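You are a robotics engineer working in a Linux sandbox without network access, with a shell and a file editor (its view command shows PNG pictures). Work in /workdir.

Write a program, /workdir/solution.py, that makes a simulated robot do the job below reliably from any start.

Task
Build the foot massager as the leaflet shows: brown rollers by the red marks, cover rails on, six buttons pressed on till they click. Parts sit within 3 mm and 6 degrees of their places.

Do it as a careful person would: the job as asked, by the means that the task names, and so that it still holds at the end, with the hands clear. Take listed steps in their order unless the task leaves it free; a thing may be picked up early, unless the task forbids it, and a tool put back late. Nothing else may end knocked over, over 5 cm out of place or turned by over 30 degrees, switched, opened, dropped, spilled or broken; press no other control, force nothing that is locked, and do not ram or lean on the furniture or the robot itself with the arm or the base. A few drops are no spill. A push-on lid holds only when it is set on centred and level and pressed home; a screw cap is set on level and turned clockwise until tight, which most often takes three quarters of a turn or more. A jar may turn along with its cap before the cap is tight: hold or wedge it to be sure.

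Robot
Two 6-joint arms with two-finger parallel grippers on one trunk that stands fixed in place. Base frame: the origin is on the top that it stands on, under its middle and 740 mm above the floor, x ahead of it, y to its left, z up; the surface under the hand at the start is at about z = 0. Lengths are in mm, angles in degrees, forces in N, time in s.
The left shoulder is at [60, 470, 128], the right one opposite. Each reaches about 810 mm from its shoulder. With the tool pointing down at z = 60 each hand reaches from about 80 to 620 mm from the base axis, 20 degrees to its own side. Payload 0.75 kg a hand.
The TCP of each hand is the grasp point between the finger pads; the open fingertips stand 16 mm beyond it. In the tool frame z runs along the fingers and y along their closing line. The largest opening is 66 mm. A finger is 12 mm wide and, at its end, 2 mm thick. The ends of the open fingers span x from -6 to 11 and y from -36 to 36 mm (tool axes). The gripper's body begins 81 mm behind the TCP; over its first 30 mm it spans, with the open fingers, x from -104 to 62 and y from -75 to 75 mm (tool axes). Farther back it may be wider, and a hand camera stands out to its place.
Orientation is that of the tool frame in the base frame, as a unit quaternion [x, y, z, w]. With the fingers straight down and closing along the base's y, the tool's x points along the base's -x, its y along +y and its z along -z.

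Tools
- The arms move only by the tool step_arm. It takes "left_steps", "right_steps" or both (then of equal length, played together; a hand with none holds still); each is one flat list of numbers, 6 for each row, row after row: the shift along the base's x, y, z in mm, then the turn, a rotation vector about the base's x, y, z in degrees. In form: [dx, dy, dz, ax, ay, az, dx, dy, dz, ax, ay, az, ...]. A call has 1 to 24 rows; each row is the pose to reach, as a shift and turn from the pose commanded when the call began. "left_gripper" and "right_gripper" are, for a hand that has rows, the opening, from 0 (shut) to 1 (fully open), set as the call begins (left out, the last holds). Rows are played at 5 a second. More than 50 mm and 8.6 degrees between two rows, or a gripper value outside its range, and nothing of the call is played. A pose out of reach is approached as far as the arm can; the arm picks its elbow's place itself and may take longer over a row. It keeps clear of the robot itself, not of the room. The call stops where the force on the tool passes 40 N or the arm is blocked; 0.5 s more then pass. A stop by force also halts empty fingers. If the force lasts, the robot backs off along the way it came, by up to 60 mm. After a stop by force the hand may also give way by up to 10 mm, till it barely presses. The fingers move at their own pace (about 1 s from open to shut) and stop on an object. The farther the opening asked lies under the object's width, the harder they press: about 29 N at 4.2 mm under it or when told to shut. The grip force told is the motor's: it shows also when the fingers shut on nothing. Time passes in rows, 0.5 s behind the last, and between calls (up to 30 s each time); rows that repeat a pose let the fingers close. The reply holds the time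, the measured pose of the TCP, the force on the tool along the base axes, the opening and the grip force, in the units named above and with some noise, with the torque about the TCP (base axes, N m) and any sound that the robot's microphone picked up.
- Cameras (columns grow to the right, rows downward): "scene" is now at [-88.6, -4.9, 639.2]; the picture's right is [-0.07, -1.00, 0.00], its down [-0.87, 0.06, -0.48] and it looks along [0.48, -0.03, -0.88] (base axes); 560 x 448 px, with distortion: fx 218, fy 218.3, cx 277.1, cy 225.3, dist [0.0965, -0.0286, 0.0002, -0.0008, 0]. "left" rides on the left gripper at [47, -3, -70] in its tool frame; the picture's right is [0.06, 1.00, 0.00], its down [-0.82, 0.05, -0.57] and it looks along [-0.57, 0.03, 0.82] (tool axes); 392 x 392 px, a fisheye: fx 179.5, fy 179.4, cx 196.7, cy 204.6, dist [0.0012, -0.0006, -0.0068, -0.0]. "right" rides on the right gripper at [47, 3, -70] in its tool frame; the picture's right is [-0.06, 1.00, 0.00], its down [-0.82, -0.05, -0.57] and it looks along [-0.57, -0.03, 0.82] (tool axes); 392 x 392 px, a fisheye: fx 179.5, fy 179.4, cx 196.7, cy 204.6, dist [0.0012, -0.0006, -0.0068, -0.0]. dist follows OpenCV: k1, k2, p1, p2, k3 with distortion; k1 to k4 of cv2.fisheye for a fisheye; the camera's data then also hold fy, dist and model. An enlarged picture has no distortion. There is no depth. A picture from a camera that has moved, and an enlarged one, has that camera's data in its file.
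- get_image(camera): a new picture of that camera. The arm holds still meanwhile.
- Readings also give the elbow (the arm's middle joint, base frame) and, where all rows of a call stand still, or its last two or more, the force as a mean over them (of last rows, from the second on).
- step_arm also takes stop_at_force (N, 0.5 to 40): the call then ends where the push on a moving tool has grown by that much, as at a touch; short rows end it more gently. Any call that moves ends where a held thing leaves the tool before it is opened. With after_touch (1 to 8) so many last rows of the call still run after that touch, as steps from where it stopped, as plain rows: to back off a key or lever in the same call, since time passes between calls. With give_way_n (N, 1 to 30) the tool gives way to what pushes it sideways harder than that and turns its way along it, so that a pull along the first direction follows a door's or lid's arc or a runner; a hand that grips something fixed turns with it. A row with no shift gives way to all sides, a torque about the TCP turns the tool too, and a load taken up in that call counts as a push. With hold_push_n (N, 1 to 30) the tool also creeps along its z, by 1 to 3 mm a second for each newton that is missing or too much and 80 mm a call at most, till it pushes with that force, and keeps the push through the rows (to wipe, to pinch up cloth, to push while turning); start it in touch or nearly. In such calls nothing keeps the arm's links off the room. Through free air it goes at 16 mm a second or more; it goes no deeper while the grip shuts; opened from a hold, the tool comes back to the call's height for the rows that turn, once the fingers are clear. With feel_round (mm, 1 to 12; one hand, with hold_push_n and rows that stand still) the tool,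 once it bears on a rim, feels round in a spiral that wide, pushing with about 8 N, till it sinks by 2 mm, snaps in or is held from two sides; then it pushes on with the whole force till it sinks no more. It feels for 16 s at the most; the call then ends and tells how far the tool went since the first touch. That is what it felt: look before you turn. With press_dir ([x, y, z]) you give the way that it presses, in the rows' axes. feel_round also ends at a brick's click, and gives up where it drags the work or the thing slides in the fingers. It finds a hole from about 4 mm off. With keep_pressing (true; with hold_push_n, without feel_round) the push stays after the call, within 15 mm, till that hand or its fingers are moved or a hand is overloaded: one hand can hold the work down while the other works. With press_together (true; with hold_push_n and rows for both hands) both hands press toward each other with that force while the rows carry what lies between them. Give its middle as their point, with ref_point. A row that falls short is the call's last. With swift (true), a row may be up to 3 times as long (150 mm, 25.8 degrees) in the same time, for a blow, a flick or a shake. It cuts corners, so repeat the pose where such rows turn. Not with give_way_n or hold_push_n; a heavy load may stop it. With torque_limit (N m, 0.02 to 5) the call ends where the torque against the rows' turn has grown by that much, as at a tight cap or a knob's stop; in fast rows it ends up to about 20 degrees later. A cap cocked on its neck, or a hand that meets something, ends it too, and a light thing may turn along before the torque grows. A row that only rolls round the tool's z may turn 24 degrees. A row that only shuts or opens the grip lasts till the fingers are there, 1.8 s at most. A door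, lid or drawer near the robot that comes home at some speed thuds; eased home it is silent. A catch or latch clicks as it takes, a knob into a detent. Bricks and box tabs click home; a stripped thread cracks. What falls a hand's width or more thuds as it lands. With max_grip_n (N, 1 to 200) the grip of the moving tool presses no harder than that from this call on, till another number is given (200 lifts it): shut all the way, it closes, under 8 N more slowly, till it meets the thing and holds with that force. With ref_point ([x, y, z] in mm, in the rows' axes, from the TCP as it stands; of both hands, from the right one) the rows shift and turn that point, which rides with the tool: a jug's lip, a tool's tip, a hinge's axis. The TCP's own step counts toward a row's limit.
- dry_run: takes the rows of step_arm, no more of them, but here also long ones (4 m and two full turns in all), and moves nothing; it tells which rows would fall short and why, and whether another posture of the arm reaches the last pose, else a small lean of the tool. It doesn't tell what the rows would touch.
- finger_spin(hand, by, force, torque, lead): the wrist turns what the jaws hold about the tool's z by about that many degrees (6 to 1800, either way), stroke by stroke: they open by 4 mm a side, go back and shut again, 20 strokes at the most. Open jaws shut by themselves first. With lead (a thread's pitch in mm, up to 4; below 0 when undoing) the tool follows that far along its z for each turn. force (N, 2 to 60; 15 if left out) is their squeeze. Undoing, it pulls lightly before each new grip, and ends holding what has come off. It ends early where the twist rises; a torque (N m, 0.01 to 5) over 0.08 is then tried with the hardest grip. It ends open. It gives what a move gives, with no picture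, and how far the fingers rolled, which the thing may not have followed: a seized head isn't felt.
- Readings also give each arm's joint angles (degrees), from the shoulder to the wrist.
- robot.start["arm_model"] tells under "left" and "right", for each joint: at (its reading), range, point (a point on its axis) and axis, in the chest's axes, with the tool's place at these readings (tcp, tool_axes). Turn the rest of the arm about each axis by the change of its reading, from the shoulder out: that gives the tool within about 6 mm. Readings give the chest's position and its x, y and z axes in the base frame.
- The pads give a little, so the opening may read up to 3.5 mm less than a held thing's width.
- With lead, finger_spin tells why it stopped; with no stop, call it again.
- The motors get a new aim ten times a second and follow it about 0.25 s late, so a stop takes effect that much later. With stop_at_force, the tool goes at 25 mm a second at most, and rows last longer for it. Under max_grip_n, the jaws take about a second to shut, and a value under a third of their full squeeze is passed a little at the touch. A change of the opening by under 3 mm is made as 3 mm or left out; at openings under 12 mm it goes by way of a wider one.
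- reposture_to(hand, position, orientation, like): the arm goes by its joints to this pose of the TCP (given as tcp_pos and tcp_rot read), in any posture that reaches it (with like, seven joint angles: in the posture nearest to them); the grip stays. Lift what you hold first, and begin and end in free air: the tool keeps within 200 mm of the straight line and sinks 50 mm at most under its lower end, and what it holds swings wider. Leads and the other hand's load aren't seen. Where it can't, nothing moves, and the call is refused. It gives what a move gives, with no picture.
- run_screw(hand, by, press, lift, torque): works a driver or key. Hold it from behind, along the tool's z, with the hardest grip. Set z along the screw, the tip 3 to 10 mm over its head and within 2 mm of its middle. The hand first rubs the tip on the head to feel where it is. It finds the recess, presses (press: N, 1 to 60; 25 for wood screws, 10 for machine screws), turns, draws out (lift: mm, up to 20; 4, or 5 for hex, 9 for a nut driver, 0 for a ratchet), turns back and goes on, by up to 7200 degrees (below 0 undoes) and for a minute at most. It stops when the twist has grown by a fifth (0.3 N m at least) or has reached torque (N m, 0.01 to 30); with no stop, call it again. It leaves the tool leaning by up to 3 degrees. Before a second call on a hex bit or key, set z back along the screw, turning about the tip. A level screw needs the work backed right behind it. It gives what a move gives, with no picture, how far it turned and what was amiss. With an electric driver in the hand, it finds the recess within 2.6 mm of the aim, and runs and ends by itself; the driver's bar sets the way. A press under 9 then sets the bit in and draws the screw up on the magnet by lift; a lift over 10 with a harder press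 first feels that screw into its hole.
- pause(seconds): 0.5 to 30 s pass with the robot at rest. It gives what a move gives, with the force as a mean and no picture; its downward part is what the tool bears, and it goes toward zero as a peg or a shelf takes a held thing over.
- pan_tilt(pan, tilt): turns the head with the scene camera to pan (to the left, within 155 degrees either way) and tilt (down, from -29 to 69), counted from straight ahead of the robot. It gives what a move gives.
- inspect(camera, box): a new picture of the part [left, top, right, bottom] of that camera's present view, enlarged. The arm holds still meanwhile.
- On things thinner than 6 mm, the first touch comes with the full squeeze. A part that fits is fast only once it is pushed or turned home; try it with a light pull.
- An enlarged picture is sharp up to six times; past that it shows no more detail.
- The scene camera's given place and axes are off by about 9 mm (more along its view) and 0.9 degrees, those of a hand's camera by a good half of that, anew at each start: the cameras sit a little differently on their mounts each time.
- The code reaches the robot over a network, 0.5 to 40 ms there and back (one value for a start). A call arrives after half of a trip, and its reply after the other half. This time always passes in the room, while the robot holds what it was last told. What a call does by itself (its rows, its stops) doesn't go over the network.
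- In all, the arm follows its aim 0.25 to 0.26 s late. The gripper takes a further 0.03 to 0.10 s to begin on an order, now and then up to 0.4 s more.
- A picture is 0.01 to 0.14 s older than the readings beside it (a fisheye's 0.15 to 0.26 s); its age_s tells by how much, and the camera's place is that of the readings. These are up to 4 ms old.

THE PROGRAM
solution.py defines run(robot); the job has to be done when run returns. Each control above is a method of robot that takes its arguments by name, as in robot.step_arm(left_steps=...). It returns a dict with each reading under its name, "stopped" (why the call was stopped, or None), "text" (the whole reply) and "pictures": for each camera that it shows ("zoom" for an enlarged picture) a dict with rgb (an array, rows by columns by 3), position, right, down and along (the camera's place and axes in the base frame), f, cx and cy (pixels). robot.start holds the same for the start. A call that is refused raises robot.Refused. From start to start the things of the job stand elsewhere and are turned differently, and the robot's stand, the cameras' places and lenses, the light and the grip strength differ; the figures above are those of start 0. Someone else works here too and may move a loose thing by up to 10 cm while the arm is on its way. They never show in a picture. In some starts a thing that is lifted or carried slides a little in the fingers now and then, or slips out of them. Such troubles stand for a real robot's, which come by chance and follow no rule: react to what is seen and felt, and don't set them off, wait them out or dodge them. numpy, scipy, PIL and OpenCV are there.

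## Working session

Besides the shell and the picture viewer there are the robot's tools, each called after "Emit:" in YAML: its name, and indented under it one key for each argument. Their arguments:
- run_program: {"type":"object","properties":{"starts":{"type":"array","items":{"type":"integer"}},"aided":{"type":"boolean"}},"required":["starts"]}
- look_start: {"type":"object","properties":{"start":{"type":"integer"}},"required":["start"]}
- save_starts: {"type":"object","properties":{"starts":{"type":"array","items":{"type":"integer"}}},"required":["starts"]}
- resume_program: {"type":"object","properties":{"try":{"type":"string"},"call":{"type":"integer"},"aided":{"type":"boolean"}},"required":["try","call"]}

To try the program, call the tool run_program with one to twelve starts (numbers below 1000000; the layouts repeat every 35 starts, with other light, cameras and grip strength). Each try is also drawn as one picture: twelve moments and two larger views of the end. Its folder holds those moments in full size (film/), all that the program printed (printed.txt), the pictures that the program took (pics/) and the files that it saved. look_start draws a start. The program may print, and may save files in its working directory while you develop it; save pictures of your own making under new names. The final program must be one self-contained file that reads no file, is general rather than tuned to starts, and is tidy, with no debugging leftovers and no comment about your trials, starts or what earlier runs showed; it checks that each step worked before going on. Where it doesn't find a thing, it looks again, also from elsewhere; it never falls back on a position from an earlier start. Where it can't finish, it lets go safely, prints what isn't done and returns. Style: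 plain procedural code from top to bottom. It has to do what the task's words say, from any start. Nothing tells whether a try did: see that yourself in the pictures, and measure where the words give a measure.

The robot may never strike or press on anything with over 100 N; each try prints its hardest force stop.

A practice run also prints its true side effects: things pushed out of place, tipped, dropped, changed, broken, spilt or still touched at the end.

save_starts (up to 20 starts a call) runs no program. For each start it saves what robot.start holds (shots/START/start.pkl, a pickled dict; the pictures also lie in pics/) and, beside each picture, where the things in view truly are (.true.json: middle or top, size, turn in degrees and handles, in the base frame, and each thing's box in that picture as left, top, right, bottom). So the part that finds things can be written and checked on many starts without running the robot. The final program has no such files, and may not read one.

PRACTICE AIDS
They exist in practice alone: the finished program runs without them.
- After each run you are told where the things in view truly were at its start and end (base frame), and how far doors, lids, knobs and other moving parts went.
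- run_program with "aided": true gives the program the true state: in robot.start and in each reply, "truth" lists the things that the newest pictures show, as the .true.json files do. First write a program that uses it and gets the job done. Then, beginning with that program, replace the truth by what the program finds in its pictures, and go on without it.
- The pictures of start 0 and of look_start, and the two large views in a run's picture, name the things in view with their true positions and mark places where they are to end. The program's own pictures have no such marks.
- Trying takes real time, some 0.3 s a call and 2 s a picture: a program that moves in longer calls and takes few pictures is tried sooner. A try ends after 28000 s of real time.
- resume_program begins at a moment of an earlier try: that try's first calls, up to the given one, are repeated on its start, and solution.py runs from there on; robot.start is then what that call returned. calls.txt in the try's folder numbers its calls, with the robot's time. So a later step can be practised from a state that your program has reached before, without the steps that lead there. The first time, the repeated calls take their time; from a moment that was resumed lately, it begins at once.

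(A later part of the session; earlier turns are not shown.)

```bash
cd /workdir; ls; wc -l src/*.py dev/*.py; cat mk.sh; ls runs; ls runs/017_start7 | head -50
```

```text
__pycache__
dev
mk.sh
old
pics
runs
shots
solution.py
src
start0
tools.py
v
    38 src/00_head.py
    63 src/10_geometry.py
   158 src/20_shapes.py
   179 src/30_edges.py
   129 src/40_arm.py
   129 src/50_survey.py
   289 src/60_room.py
   129 src/70_plan.py
   191 src/80_job.py
    25 dev/an2.py
    19 dev/an2b.py
    13 dev/an3.py
    18 dev/an4.py
    36 dev/an4b.py
    13 dev/an7.py
    15 dev/an7b.py
     6 dev/an8.py
    31 dev/base.py
    23 dev/e1.py
    16 dev/e2.py
    15 dev/e3.py
    62 dev/e4.py
    33 dev/e5.py
    18 dev/e6.py
    20 dev/e7.py
    44 dev/e8.py
    22 dev/e9.py
    47 dev/ehead.py
    13 dev/g1.py
    16 dev/g2.py
    36 dev/g3.py
     9 dev/g4.py
    21 dev/g5.py
    56 dev/g6.py
     9 dev/g7.py
    93 dev/geo_frame.py
    49 dev/geo_frame2.py
    20 dev/kin0.py
     9 dev/leaf.py
    13 dev/lib.py
    14 dev/p1.py
    20 dev/s1.py
    21 dev/s2.py
    13 dev/s3.py
    60 dev/tail.py
    33 dev/vis0.py
  2286 total
#!/bin/sh
cd /workdir; if [ "$1" = final ]; then cat src/*.py > solution.py; else cat src/*.py dev/tail.py $1 > solution.py; fi; python3 -m py_compile solution.py
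002_start1
004_start0
005_start0
006_start0
007_start0
008_start0
009_start12
009_start26
009_start27
009_start31
009_start4
009_start5
010_start0
011_start0
012_start0
013_start2
013_start40
014_start2
014_start40
015_start2
015_start40
016_start26
016_start5
017_start7
calls.txt
f001_frame.jpg
f002_frame.jpg
f003_frame.jpg
f004_frame.jpg
f005_frame.jpg
f006_frame.jpg
f007_frame.jpg
f008_frame.jpg
f009_frame.jpg
f010_frame.jpg
f011_frame.jpg
f012_frame.jpg
f013_frame.jpg
f014_frame.jpg
f015_frame.jpg
f016_smooth.jpg
f017_smooth.jpg
f018_smooth.jpg
f019_smooth.jpg
f020_smooth.jpg
f021_frame.jpg
f022_smooth.jpg
f023_frame.jpg
f024_smooth.jpg
f025_smooth.jpg
f026_smooth.jpg
f027_smooth.jpg
f028_smooth.jpg
f029_frame.jpg
f030_smooth.jpg
f031_frame.jpg
f032_ribbed.jpg
f033_ribbed.jpg
f034_ribbed.jpg
f035_ribbed.jpg
f036_ribbed.jpg
f037_ribbed.jpg
f038_ribbed.jpg
f039_ribbed.jpg
f040_ribbed.jpg
f041_ribbed.jpg
f042_ribbed.jpg
f043_frame.jpg
f044_ribbed.jpg
f045_frame.jpg
f046_ribbed.jpg
f047_ribbed.jpg
f048_ribbed.jpg
f049_ribbed.jpg
```

```bash
cd /workdir; cat src/00_head.py src/10_geometry.py src/20_shapes.py
```

```text
"""Builds the foot massager: eight rollers into the frame, three rails over them, six buttons on the pegs.

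Lengths are in mm and angles in degrees. A pose is a 4 x 4 matrix. A thing is a dict with its kind and
its pose. The own x of a roller, rail or button runs along its length or axis (a button's from the hole
to the dome). The frame's own x runs along the rollers, and its red marks lie towards its own -y.
"""
import itertools

import cv2
import numpy as np
from numpy.linalg import inv, norm
from scipy.optimize import least_squares
from scipy.spatial.transform import Rotation

ROWS = ("smooth", "ribbed", "green", "ribbed")
ROLLERS = ("smooth", "ribbed", "green")
WALLS, SLOTS, PEGS = (-111.3, 0.0, 111.3), (-68.25, -22.75, 22.75, 68.25), (-93.2, 93.2)
PLATE_TOP, SLOT_FLOOR, WALL_TOP, PEG_TOP = 11.6, 26.3, 35.6, 57.0

SHOULDER, UPPER_ARM, FOREARM, WRIST_TO_TOOL = (60.0, 470.0, 128.0), (59.5, 0.0, 300.0), 300.0, 199.7
LOWEST, HIGHEST = np.array([-165, -95, 30, -120, 12, -167]), np.array([165, 67, 171, 120, 122, 167])
SAG, PLAY = np.array([0, -0.87, -0.27, 0, -0.07, 0]), np.array([0.2, 0.85, 0.5, 0.22, 0.25, 0.3])
PARK, TRAVEL_HEIGHT = (260, 420, 280), 85
UP = np.array([0.0, 0.0, 1.0])
DOWN = np.diag([-1.0, 1.0, -1.0])
RESTING = {"smooth": 15.7, "ribbed": 15.7, "green": 15.7, "rail": 6.0, "button": 9.0}
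WIDTHS = {"smooth": 31.5, "ribbed": 31.5, "green": 31.5, "rail": 22.0, "button": 21.0}
UPRIGHT = dict.fromkeys(RESTING, np.eye(3)) | {"button": np.array([[0, 0, -1], [0, 1, 0], [1, 0, 0.0]])}
REDNESS = {"smooth": 0.7, "ribbed": 0.7, "green": -0.7, "rail": 0.7, "button": 0.7, "mat": -0.7}
GATES = {"smooth": 22, "ribbed": 22, "green": 22, "rail": 23.5, "button": 11.5}
AIMS = {kind: (1.7, 1.7, 0.5, 0.5, 0.5, 1.2) for kind in ROLLERS} | {"rail": (2.5, 2.5, 0.5, 0.8, 0.8, 4),
                                                                     "button": (2.5, 2.5, 0.5, 0.3, 0.3, 0.05)}
FINGER_MIDDLE, RELAY, CARE = 3.6, 3.0, 1.5
LEAFLET_HALF, MAT_HALF = (3, 214, 153), (145, 105, 4)
CELL = 2.5
CELLS = np.stack(np.meshgrid(np.arange(-10, 690, CELL), np.arange(-510, 600, CELL), 0, indexing="ij"), -1)[:, :, 0]


# ---------------------------------------------------------------- poses

def turn(vector):
    """Rotation matrices of rotation vectors."""
    vector = np.asarray(vector, float)
    return Rotation.from_rotvec(vector.reshape(-1, 3), degrees=True).as_matrix().reshape(vector.shape + (3,))


def about(axis, angle):
    """Rotation matrices about "x", "y" or "z"."""
    return turn(np.multiply.outer(angle, np.eye(3)["xyz".index(axis)]))


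def pose(R=np.eye(3), p=(0, 0, 0)):
    T = np.zeros(np.broadcast_shapes(np.shape(R)[:-2], np.shape(p)[:-1]) + (4, 4))
    T[..., :3, :3], T[..., :3, 3], T[..., 3, 3] = R, p, 1
    return T


def twist(x):
    """The pose of a shift and a turn, given as six numbers."""
    x = np.asarray(x, float)
    return pose(turn(x[..., 3:]), x[..., :3])


def gap(T1, T0):
    """Shift and turn, along the outer axes, that lead from T0 to T1."""
    R = T1[..., :3, :3] @ np.swapaxes(T0[..., :3, :3], -1, -2)
    vector = Rotation.from_matrix(R.reshape(-1, 3, 3)).as_rotvec(degrees=True).reshape(R.shape[:-1])
    return np.concatenate([T1[..., :3, 3] - T0[..., :3, 3], vector], -1)


def moved(T, x):
    """T after a shift, and a turn about its own origin, along the outer axes."""
    x = np.asarray(x, float)
    return pose(turn(x[..., 3:]) @ T[..., :3, :3], T[..., :3, 3] + x[..., :3])


def raised(T, height):
    return pose(T[..., :3, :3], T[..., :3, 3] + height * UP)


def carry(T, points):
    points = np.asarray(points, float)
    return points @ np.swapaxes(T[..., :3, :3], -1, -2) + (T[:3, 3] if T.ndim == 2 else T[..., None, :3, 3])


def unit(v):
    return v / (norm(v, axis=-1, keepdims=True) + 1e-12)


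def angle_between(a, b):
    return np.degrees(np.arccos(np.clip((unit(a) * unit(b)).sum(-1), -1, 1)))


def heading(v):
    return np.degrees(np.arctan2(v[..., 1], v[..., 0]))


def grid(*axes):
    return np.stack(np.meshgrid(*axes, indexing="ij"), -1).reshape(-1, len(axes)).astype(float)


# ---------------------------------------------------------------- shapes

def body_profile(kind):
    """Places along the axis of a turned part's body, and its radius there."""
    if kind == "button":
        corners = np.array(BUTTON_SECTION)
        return np.array([np.interp(np.arange(0, len(corners) - 0.9, 0.2), range(len(corners)), c) for c in corners.T])
    s = np.linspace(-BODY_END, BODY_END, 73)
    inner, outer, shape = BODIES[kind]
    if kind == "smooth":
        return s, np.interp(abs(s), [shape, BODY_END], [outer, inner])
    return s, inner + (outer - inner) * abs(np.sin(np.pi * s * (6 if kind == "ribbed" else 3) / BODY_END)) ** shape


BUTTON_SECTION = ((-9, 9.0), (-6.4, 10.45), (3.3, 10.45), (7.1, 8.0), (9.2, 0.1))
BODIES = {"smooth": (13.8, 15.9, 31.2), "ribbed": (13.3, 16.0, 1), "green": (13.3, 15.8, 0.8)}
BODY_END = 43.55
PROFILES = {kind: body_profile(kind) for kind in ROLLERS + ("button",)}
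AXLE_END, AXLE_RADIUS, RAIL_HALF, RAIL_HOLE, BUTTON_HOLE, PEG_RADIUS = 53.0, 3.25, (105, 11, 5.9), 4.6, 4.3, 3.95
FINGERTIP = 14.2


def finger_section(back):
    """The span of a finger in the tool's x, and outwards from the opening, so far behind its tip."""
    return -1.35 - 0.363 * back, 8.63 + 0.19 * back + 0.7 * np.maximum(back - 45, 0), 0.1 * back, 1.6 + 0.457 * back


def thing_size(thing):
    """How far the thing reaches from its origin."""
    if "half" in thing:
        return norm(thing["half"])
    return {"button": 14, "frame": 170, "rail": 108, "fingers": 110}.get(thing["kind"], 56)


def box_distance(P, half, middle=(0, 0, 0)):
    d = np.abs(P - middle) - half
    return np.maximum(np.maximum(d[..., 0], d[..., 1]), d[..., 2])


def distance(thing, points):
    """About how far the points lie from the thing; below zero inside it."""
    P = carry(inv(thing["pose"]), points)
    kind, x, y, z = thing["kind"], P[..., 0], P[..., 1], P[..., 2]
    if kind in PROFILES:
        s, r = PROFILES[kind]
        body = np.maximum(np.hypot(y, z) - np.interp(x, s, r), abs(x) - s[-1])
        if kind == "button":
            return np.maximum(body, norm(P, axis=-1) - 12.2)
        return np.minimum(body, np.maximum(np.hypot(y, z) - AXLE_RADIUS, abs(x) - AXLE_END))
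    if kind == "rail":
        return np.maximum(box_distance(P, RAIL_HALF), RAIL_HOLE - np.hypot(abs(x) - PEGS[1], y))
    if kind == "frame":
        x, y = np.minimum(abs(x), abs(abs(x) - WALLS[2])), abs(y)
        beside = np.minimum(np.minimum(abs(y - SLOTS[2]), abs(y - SLOTS[3])) - 4.8, 105 - y)
        teeth = np.maximum(np.maximum(-beside, z - WALL_TOP), z - WALL_TOP + 2 - beside)
        wall = np.maximum(np.maximum(x - 11, y - 105), np.minimum(z - SLOT_FLOOR, teeth))
        peg = np.maximum(np.hypot(x, y - PEGS[1]) - PEG_RADIUS, z - PEG_TOP)
        return np.minimum(np.minimum(wall, peg), box_distance(P, (123, 105, PLATE_TOP)))
    if kind == "fingers":
        y, back = abs(y) - thing["opening"] / 2, FINGERTIP - z
        x0, x1, y0, y1 = finger_section(back)
        return np.max([-back, back - 80, x0 - x, x - x1, y0 - y, y - y1], axis=0)
    if kind == "post":
        return np.maximum(np.hypot(x, y) - thing["half"][0], abs(z) - thing["half"][2])
    return box_distance(P, thing["half"])


def lines(ends, step):
    """Points along straight edges, and the edges' directions."""
    points, directions = [], []
    for a, b in np.array(ends, float):
        count = max(2, int(norm(b - a) / step))
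        points.append(a + np.outer(np.arange(1, count + 1) / (count + 1), b - a))
        directions.append(np.tile(unit(b - a), (count, 1)))
    return np.concatenate(points), np.concatenate(directions)


def circle(middle, radius, axis, count):
    a = np.radians(np.arange(count) * 360 / count)
    ring = np.roll(np.stack([0 * a, np.cos(a), np.sin(a)], 1), "xyz".index(axis), 1)
    return middle + radius * ring, np.cross(np.eye(3)["xyz".index(axis)], ring)


def turned_contour(s, r, eye, steps=48):
    """Where the rays from the eye graze a body turned about x, and the contour's direction there."""
    ds, dr = np.repeat(np.diff(s), 2), np.repeat(np.diff(r), 2)
    a = np.radians(np.linspace(0, 360, steps + 1))
    ring, axis = np.stack([0 * a, np.cos(a), np.sin(a)], 1), np.array([1.0, 0, 0])
    P = np.repeat(s, 2)[1:-1, None, None] * axis + np.repeat(r, 2)[1:-1, None, None] * ring
    N = unit(ds[:, None, None] * ring - dr[:, None, None] * axis)
    facing, both, found = ((eye - P) * N).sum(2), np.concatenate([P, N], 2), []
    for i, j in ((np.s_[:-1], np.s_[1:]), (np.s_[::2, :-1], np.s_[::2, 1:])):
        at = facing[i] * facing[j] < 0
        t = (facing[i][at] / (facing[i][at] - facing[j][at]))[:, None]
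        found.append(both[i][at] * (1 - t) + both[j][at] * t)
    P, N = np.split(np.concatenate(found), 2, 1)
    return P, unit(np.cross(N, eye - P))


def frame_edges():
    ends = []
    for s in (-1, 1):
        for z in (1, PLATE_TOP - 1):
            ends += [[(-121, 106 * s, z), (121, 106 * s, z)], [(124 * s, -103, z), (124 * s, 103, z)]]
        ends += [[(19 * s, y, 11.8), (92.3 * s, y, 11.8)] for y in (-103.3, -91.2)]
        ends += [[(x * s, -103.3, 11.8), (x * s, -91.2, 11.8)] for x in (19, 92.3)]
    teeth = list(zip([-105] + [y + 4.8 for y in SLOTS], [y - 4.8 for y in SLOTS] + [105]))
    for wall in WALLS:
        for x in (wall - 11, wall + 11):
            ends.append([(x, -105, PLATE_TOP), (x, 105, PLATE_TOP)])
            ends += [[(x, a + 2, WALL_TOP), (x, b - 2, WALL_TOP)] for a, b in teeth]
            ends += [[(x, y - 4.8, SLOT_FLOOR), (x, y + 4.8, SLOT_FLOOR)] for y in SLOTS]
        across = [(y, z) for a, b in teeth for y, z in ((a, WALL_TOP - 2), (a + 2, WALL_TOP),
                                                        (b, WALL_TOP - 2), (b - 2, WALL_TOP))]
        across += [(y + d, SLOT_FLOOR) for y in SLOTS for d in (-4.8, 4.8)]
        ends += [[(wall - 11, y, z), (wall + 11, y, z)] for y, z in across]
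    return lines(ends, 5)


FRAME_EDGES = frame_edges()


def outline(thing, eye):
    """Points on the edges that the thing shows to the eye, and the edges' directions, in its own axes."""
    kind, eye = thing["kind"], carry(inv(thing["pose"]), eye)
    if kind == "button":
        s, r = PROFILES[kind]
        pieces = [turned_contour(np.r_[s[0], s, s[-1]], np.r_[0, r, 0], eye, 72)]
        if eye[0] < s[0]:
            pieces += [circle([s[0], 0, 0], radius, "x", 24) for radius in (BUTTON_HOLE, r[0])]
    elif kind in ROLLERS:
        s, r = PROFILES[kind]
        end_s = np.r_[np.linspace(s[-1], AXLE_END - 1, 7), AXLE_END, AXLE_END]
        end_r = np.r_[[AXLE_RADIUS] * 7, AXLE_RADIUS - 1, 0]
        pieces = [turned_contour(np.r_[-end_s[::-1], s, end_s], np.r_[end_r[::-1], r, end_r], eye)]
        if abs(eye[0]) > s[-1] + 8:
            pieces.append(circle([np.sign(eye[0]) * s[-1], 0, 0], r[-1], "x", 24))
    elif kind == "rail":
        corners = grid(*[(-1, 1)] * 3) * RAIL_HALF
        pieces = [lines([(a, b) for a, b in itertools.combinations(corners, 2) if (a != b).sum() == 1], 3)]
        pieces += [circle([x, 0, np.sign(eye[2]) * RAIL_HALF[2]], RAIL_HOLE, "z", 24) for x in PEGS]
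    elif kind == "mat":
        corners = np.multiply([(1, 1, 1), (1, -1, 1), (-1, -1, 1), (-1, 1, 1)], MAT_HALF)
        pieces = [lines(list(zip(corners, np.roll(corners, 1, 0))), 3)]
    elif kind == "frame":
        pieces = [FRAME_EDGES]
        for x, y in grid(WALLS, PEGS):
            side = PEG_RADIUS * unit(np.cross(UP, eye - [x, y, 0]))
            ends = [[[x, y, WALL_TOP + 1] + d, [x, y, PEG_TOP] + d] for d in (side, -side)]
            pieces.append(lines(ends, 4))
    else:
        tip, outer, inner = finger_section(0), finger_section(30), finger_section(45)
        path = np.array([(outer[1], outer[3], -30), (tip[1], tip[3], 0), (tip[1], tip[2], 0), (tip[0], tip[2], 0),
                         (inner[0], inner[2], -45)]) + [0, thing["opening"] / 2, FINGERTIP]
        pieces = [lines(list(zip(side, side[1:])), 0.8) for side in (path, path * [1, -1, 1])]
    return [np.concatenate(part) for part in zip(*pieces)]
```

```bash
cd /workdir; cat src/30_edges.py src/40_arm.py
```

```text
# ---------------------------------------------------------------- fitting shapes to pictures

def told_camera(picture):
    U, _, V = np.linalg.svd(np.stack([picture["right"], picture["down"], picture["along"]], 1))
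    return pose(U @ V, picture["position"])


def make_view(picture, camera):
    """A picture with its camera's pose, brought to a common brightness."""
    image = picture["rgb"].astype(np.float32)
    image *= 150 / max(np.percentile(image[::4, ::4].max(2), 80), 40)
    return dict(picture, pose=camera, image=cv2.GaussianBlur(image, (0, 0), 0.7), fields={})


def pixels(view, points):
    X = carry(inv(view["pose"]), points)
    x, y, z = X[..., 0], X[..., 1], X[..., 2]
    if view.get("model") == "fisheye":
        r = np.hypot(x, y) + 1e-9
        t = np.minimum(np.arctan2(r, z), 1.6)
        scale = t * np.polyval(np.r_[view["dist"][::-1], 1], t * t) / r
    else:
        scale = 1 / np.maximum(z, 1e-3)
        if view.get("model") == "radial":
            k1, k2, _, _, k3 = view["dist"]
            scale = scale * np.polyval([k3, k2, k1, 1], np.minimum((x * x + y * y) * scale ** 2, 3))
    return np.stack([view["cx"] + view["f"] * scale * x, view["cy"] + view.get("fy", view["f"]) * scale * y], -1)


def sample(image, uv, how=cv2.INTER_LINEAR):
    return cv2.remap(image, uv.astype(np.float32), None, how, borderMode=cv2.BORDER_REPLICATE)


def in_picture(view, uv, margin=4):
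    inside = ((uv > margin) & (uv < np.array(view["rgb"].shape[1::-1]) - margin)).all(-1)
    if view.get("model") == "fisheye":
        inside &= norm(uv - [view["cx"], view["cy"]], axis=-1) < view["f"]
    return inside


def hidden(points, eye, things, margin):
    """Which of the points lie behind the things, or within the margin of doing so."""
    rays, result = unit(eye - points), np.zeros(len(points), bool)
    for thing in things:
        size, offset = thing_size(thing), thing["pose"][:3, 3] - points
        near = ~result & (norm(np.cross(offset, rays), axis=1) < size) & ((offset * rays).sum(1) > -size)
        if near.any():
            steps = np.r_[np.geomspace(0.8, 30, 22), np.arange(33, 130, 3)] + max(margin, 0) * 2
            steps = steps[steps < norm(eye - points[near], axis=1).min() - 10]
            march = points[near, None] + rays[near, None] * steps[:, None]
            result[near] = (distance(thing, march) < margin).any(1)
    return result


def visible_edges(view, thing, others):
    eye = view["pose"][:3, 3]
    P, D = outline(thing, eye)
    _, spaced = np.unique(np.round(P / (0.8 if thing["kind"] == "button" else 1.3)) @ [1, 1e3, 1e6], return_index=True)
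    P, D = P[spaced], D[spaced]
    X = carry(thing["pose"], P)
    keep = in_picture(view, pixels(view, X))
    keep[keep] = ~hidden(X[keep], eye, [thing], -0.15)
    keep[keep] = ~hidden(X[keep], eye, [other for other in others if other is not thing], 1.0)
    return P[keep], D[keep]


def edge_motion(view, T, P, D):
    """Pixels of edge points, the edges' normals there, and how the pixels move when the pose T changes."""
    uv = pixels(view, carry(T, P))
    normal = unit(pixels(view, carry(T, P + 0.1 * D)) - uv)[:, ::-1] * [1, -1]
    return uv, normal, (pixels(view, carry(T @ twist(0.01 * np.eye(6)), P)) - uv) / 0.01


def pixels_per_mm(view, T):
    return view["f"] / norm(T[:3, 3] - view["pose"][:3, 3])


def find_edges(view, uv, normal, reach):
    """How far along each normal the likeliest edge lies, and whether there is one."""
    steps = np.arange(-np.ceil(reach) - 1, reach + 1.5, 0.5)
    track = uv[:, None] + steps[:, None] * normal[:, None]
    sideways = (normal[:, ::-1] * [1, -1])[:, None]
    colours = sum(sample(view["image"], track + k * sideways, cv2.INTER_CUBIC) for k in (-1, 0, 1)) / 3
    change = norm(colours[:, 2:] - colours[:, :-2], axis=2)
    before, here, after, steps = change[:, :-2], change[:, 1:-1], change[:, 2:], steps[2:-2]
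    merit = ((here >= before) & (here > after)) * np.minimum(here, 25) * np.exp(-1.4 * (steps / reach) ** 2)
    best = np.arange(len(uv)), merit.argmax(1)
    bend = np.minimum(before[best] - 2 * here[best] + after[best], -1e-6)
    return steps[best[1]] + 0.25 * (before[best] - after[best]) / bend, (merit[best] > 0) & (here[best] > 4)


def refine(views, thing, others, spread, reaches=(2.0, 1.2, 0.6)):
    """The thing, moved till its edges lie on those in the views, with the share of them that is found.

    The spread tells how far off the given pose may be, along and about the thing's own axes."""
    fit, x, doubt = dict(thing, share=0.0, count=0), np.zeros(6), np.diag(np.asarray(spread, float) ** -2)
    others = [other for other in others if other is not thing]
    for reach in reaches:
        rows, offsets, widths, total = [np.zeros((0, 6))], [[]], [[]], 0
        for view in views:
            P, D = visible_edges(view, fit, others)
            if len(P):
                uv, normal, motion = edge_motion(view, fit["pose"], P, D)
                span = max(2.0, reach * pixels_per_mm(view, fit["pose"]))
                offset, found = find_edges(view, uv, normal, span)
                rows.append((motion * normal).sum(2).T[found])
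                offsets.append(offset[found])
                widths.append(np.full(found.sum(), span / 4))
                total += len(P)
        A, b, width = np.concatenate(rows), np.concatenate(offsets), np.concatenate(widths)
        if len(b) < 10:
            return dict(fit, share=0.0, count=0)
        step = np.zeros(6)
        for _ in range(12):
            weight = 0.25 / (width ** 2 + (A @ step - b) ** 2)
            sureness = A.T @ (A * weight[:, None]) + doubt
            step = np.linalg.solve(sureness, A.T @ (weight * b) - doubt @ x)
        x, count = x + step, (abs(A @ step - b) < 1.6 * width).sum()
        fit.update(pose=fit["pose"] @ twist(step), share=count / total, count=count, sureness=sureness)
    return fit


def edge_field(view, blur):
    """For each pixel, which way an edge runs through it (the angle is doubled) and which way it gets redder."""
    if blur not in view["fields"]:
        image = cv2.GaussianBlur(view["image"], (0, 0), blur)
        gx, gy = cv2.Sobel(image, -1, 1, 0) * blur / 12, cv2.Sobel(image, -1, 0, 1) * blur / 12
        xx, xy, yy = (gx * gx).sum(2), (gx * gy).sum(2), (gy * gy).sum(2)
        tint = np.log((image[..., 0] + 6) / (image[..., 1] + 6))
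        redder = np.stack([cv2.Sobel(tint, -1, 1, 0), cv2.Sobel(tint, -1, 0, 1)], 2) * blur / 8
        view["fields"][blur] = np.dstack([np.stack([xx - yy, 2 * xy], 2) / (xx + yy + 16)[..., None],
                                          redder / np.hypot(norm(redder, axis=2), 0.04)[..., None]])
    return view["fields"][blur]


def expected_edges(view, thing, others, blur):
    """The view's edge field, and for the thing's edges their pixels, their motion and the field they call for."""
    P, D = visible_edges(view, thing, others)
    uv, normal, motion = edge_motion(view, thing["pose"], P, D)
    X = carry(thing["pose"], P)
    across = unit(np.cross(X - view["pose"][:3, 3], D @ thing["pose"][:3, :3].T))
    inwards = (distance(thing, X + 0.8 * across) < -0.1) * 1.0 - (distance(thing, X - 0.8 * across) < -0.1)
    inwards *= np.sign(((pixels(view, X + across) - uv) * normal).sum(1)) * REDNESS.get(thing["kind"], 0)
    wanted = np.c_[normal[:, 0] ** 2 - normal[:, 1] ** 2, 2 * normal[:, 0] * normal[:, 1], inwards[:, None] * normal]
    field = edge_field(view, max(1.25, np.round(4 * blur * pixels_per_mm(view, thing["pose"])) / 4))
    return field, uv, normal, motion, wanted


def agreements(views, thing, others):
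    """For each point of the thing's edges, how well the views bear it out."""
    found = [np.zeros(1)]
    for view in views:
        field, uv, _, _, wanted = expected_edges(view, thing, others, 0.35)
        found += [(sample(field, uv[None])[0] * wanted).sum(1)] if len(uv) else []
    return np.concatenate(found)


def locate(views, thing, others, spread):
    """The thing, moved to where its edges agree best with the views, by a search over the spread."""
    rng, spread, clues = np.random.default_rng(0), np.asarray(spread, float), []
    for view in views:
        field, uv, normal, motion, wanted = expected_edges(view, thing, others, 0.7)
        if len(uv) >= 10:
            A = (motion * normal).sum(2).T * spread
            leverage = ((A @ inv(A.T @ A + 30 * len(A) ** 0.5 * np.eye(6))) * A).sum(1)
            shares = np.cumsum(leverage + 0.5 * leverage.mean())
            chosen = np.searchsorted(shares, (np.arange(160) + 0.5) / 160 * shares[-1])
            clues.append((field, uv[chosen], motion[:, chosen], wanted[chosen].astype(np.float32)))
    if not clues:
        return dict(thing, agreement=0.0)
    tries = rng.normal(size=(4000, 6)) * rng.choice([0.3, 1, 1], (4000, 1))
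    for k in range(10):
        score = np.mean([np.einsum("kni,ni->k", sample(field, uv + np.tensordot(tries * spread, motion, 1)), wanted)
                         for field, uv, motion, wanted in clues], 0) / 160 - 0.003 * (tries ** 2).sum(1)
        best = tries[np.argsort(-score)[:20]]
        tries = np.r_[best, np.repeat(best, 25, 0) + rng.normal(size=(500, 6)) * 0.35 * 0.75 ** k]
    return dict(thing, pose=thing["pose"] @ twist(best[0] * spread), agreement=score.max())


# ---------------------------------------------------------------- the arms

def forward(arm, q):
    """The tool's pose, the wrist and the elbow at the joint angles q."""
    upper = about("z", q[..., 0]) @ about("y", q[..., 1])
    elbow, fore = arm["shoulder"] + upper @ UPPER_ARM, upper @ about("y", q[..., 2])
    wrist = elbow + FOREARM * fore[..., 2]
    R = fore @ about("z", q[..., 3]) @ about("y", q[..., 4]) @ about("z", q[..., 5])
    return pose(R, wrist + WRIST_TO_TOOL * R[..., 2]), wrist, elbow


def inverse(arm, T):
    """The joint angles for the tool's pose T. Out of reach, the arm is stretched straight towards it."""
    d = T[..., :3, 3] - WRIST_TO_TOOL * T[..., :3, 2] - arm["shoulder"]
    upper, kink = norm(UPPER_ARM), np.degrees(np.arctan2(UPPER_ARM[0], UPPER_ARM[2]))
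    bend = np.arccos(np.clip(((d * d).sum(-1) - upper ** 2 - FOREARM ** 2) / (2 * upper * FOREARM), -1, 1))
    lean = angle_between(d, UP) - np.degrees(np.arctan2(FOREARM * np.sin(bend), upper + FOREARM * np.cos(bend)))
    fore = about("z", heading(d)) @ about("y", lean + np.degrees(bend))
    M = np.swapaxes(fore, -1, -2) @ T[..., :3, :3]
    return np.stack([heading(d), lean - kink, np.degrees(bend) + kink, heading(M[..., 2]),
                     angle_between(M[..., 2], UP), heading(M[..., 2, :] * [-1, 1, 1])], -1)


def read_tool(reply, hand):
    return pose(Rotation.from_quat(reply[hand + "_tcp_rot"]).as_matrix(), reply[hand + "_tcp_pos"])


def make_arm(start, hand):
    side = 1 if hand == "left" else -1
    arm = {"hand": hand, "side": side, "shoulder": np.multiply(SHOULDER, [1, side, 1]), "offsets": np.zeros(6),
           "told mount": inv(read_tool(start, hand)) @ told_camera(start["pictures"][hand]),
           "opening": start[hand + "_opening"], "held": None, "way": np.zeros(6), "parked": False}
    arm["q"], arm["mount"] = inverse(arm, read_tool(start, hand)), arm["told mount"]
    arm["command"] = arm["q"] + SAG
    return arm


def tool_pose(arm, q=None):
    """Where the tool truly is at the joint readings q."""
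    return forward(arm, (arm["q"] if q is None else q) + arm["offsets"])[0]


def readings_for(arm, tool):
    return inverse(arm, tool) - arm["offsets"]


def fingers(arm, tool=None):
    return {"kind": "fingers", "pose": tool_pose(arm) if tool is None else tool, "opening": arm["opening"]}


def held_part(arm, tool=None):
    """The part in the hand, with its pose in the room."""
    return dict(arm["held"], pose=(tool_pose(arm) if tool is None else tool) @ arm["held"]["pose"])


def strain(arm, tools):
    """How ill these poses of the tool suit the arm; infinite where it can't take them."""
    q = readings_for(arm, tools)
    room = np.minimum(q - LOWEST, HIGHEST - q).min(-1)
    room = np.where(tools[..., 1, 3] * arm["side"] > -240, room, -1)
    return np.where(room > 0, 2 * np.exp(-abs(room) / 10) + (q[..., 3] / 70) ** 2, np.inf)


def send(robot, arm, commands, **options):
    """Leads the arm through these commands, which are given as joint angles. Gives the last reply."""
    hand, poses = arm["hand"], forward(arm, np.vstack([arm["command"], commands]))[0]
    for i in range(0, len(commands), 24):
        rows = gap(poses[i + 1:i + 25], poses[i])
        reply = robot.step_arm(**{hand + "_steps": rows.ravel().tolist()}, **options)
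        arm.update(q=inverse(arm, read_tool(reply, hand)), command=commands[i + len(rows) - 1], parked=False,
                   opening=reply[hand + "_opening"],
                   force=np.array(reply.get(hand + "_mean force", reply[hand + "_wrist_force"])))
        if reply["stopped"]:
            arm["command"] = arm["q"] + SAG
            break
    return reply


def arc(start, end, count, lift=0):
    """Joint angles that ease from start to end, with the upper arm lifted by so much on the way."""
    t = np.linspace(0, 1, count + 1)
    q = start + np.outer(0.3 * t + 0.35 * (1 - np.cos(np.pi * t)), end - start)
    q[:, 1] -= lift * 4 * t * (1 - t)
    return q


def glide(robot, arm, command, pace=8, lift=0, rest=2, **options):
    """Eases the command to these joint angles, by pace mm a row at the most, and lets the arm come to rest."""
    for count in itertools.count(2):
        commands = arc(arm["command"], command, count, lift)
        poses = forward(arm, commands)[0]
        steps = gap(poses[1:], poses[:-1])
        if norm(steps[:, :3], axis=1).max() < pace and norm(steps[:, 3:], axis=1).max() < 7.5:
            return send(robot, arm, np.vstack([commands[1:]] + [command] * rest), **options)


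def reach(robot, arm, tool, pace=12, lift=0, **options):
    """Moves the tool to this pose, with the play of the joints allowed for. Tells whether it went unhindered."""
    q = readings_for(arm, tool)
    arm["way"] = np.where(abs(q - arm["q"]) > 0.15, np.sign(q - arm["q"]), arm["way"])
    if lift:
        arm["way"][1] = 1
    reply = glide(robot, arm, q + SAG + 0.7 * PLAY * arm["way"], pace, lift, **options)
    return not reply["stopped"]


def nudge(robot, arm, anchor, goal, weights):
    """One small correction that brings the anchor, a pose fixed to the tool, nearer to the goal."""
    here = tool_pose(arm) @ anchor
    J = (gap(tool_pose(arm, arm["q"] + 0.01 * np.eye(6)) @ anchor, here) * weights / 0.01).T
    step = np.linalg.solve(J.T @ J + np.diag([0.8, 4, 2, 0.5, 0.5, 0.3]) ** 2, J.T @ (gap(goal, here) * weights))
    turns_back = (np.sign(step) != arm["way"]) & (abs(step) > 0.05)
    arm["way"] = np.where(turns_back, np.sign(step), arm["way"])
    return glide(robot, arm, arm["command"] + 0.8 * step + turns_back * arm["way"] * PLAY, 3)


def settle(robot, arm, anchor, goal, weights, tries=8):
    """Corrects the arm till the anchor's weighted error is under 1. Tells whether that came about."""
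    for attempt in range(tries + 1):
        if norm(gap(goal, tool_pose(arm) @ anchor) * weights) < 1:
            return True
        if attempt == tries or nudge(robot, arm, anchor, goal, np.divide(weights, weights[0]))["stopped"]:
            return False


def set_fingers(robot, arm, opening):
    send(robot, arm, np.tile(arm["command"], (5, 1)), **{arm["hand"] + "_gripper": min(opening / 66, 1.0)})
```

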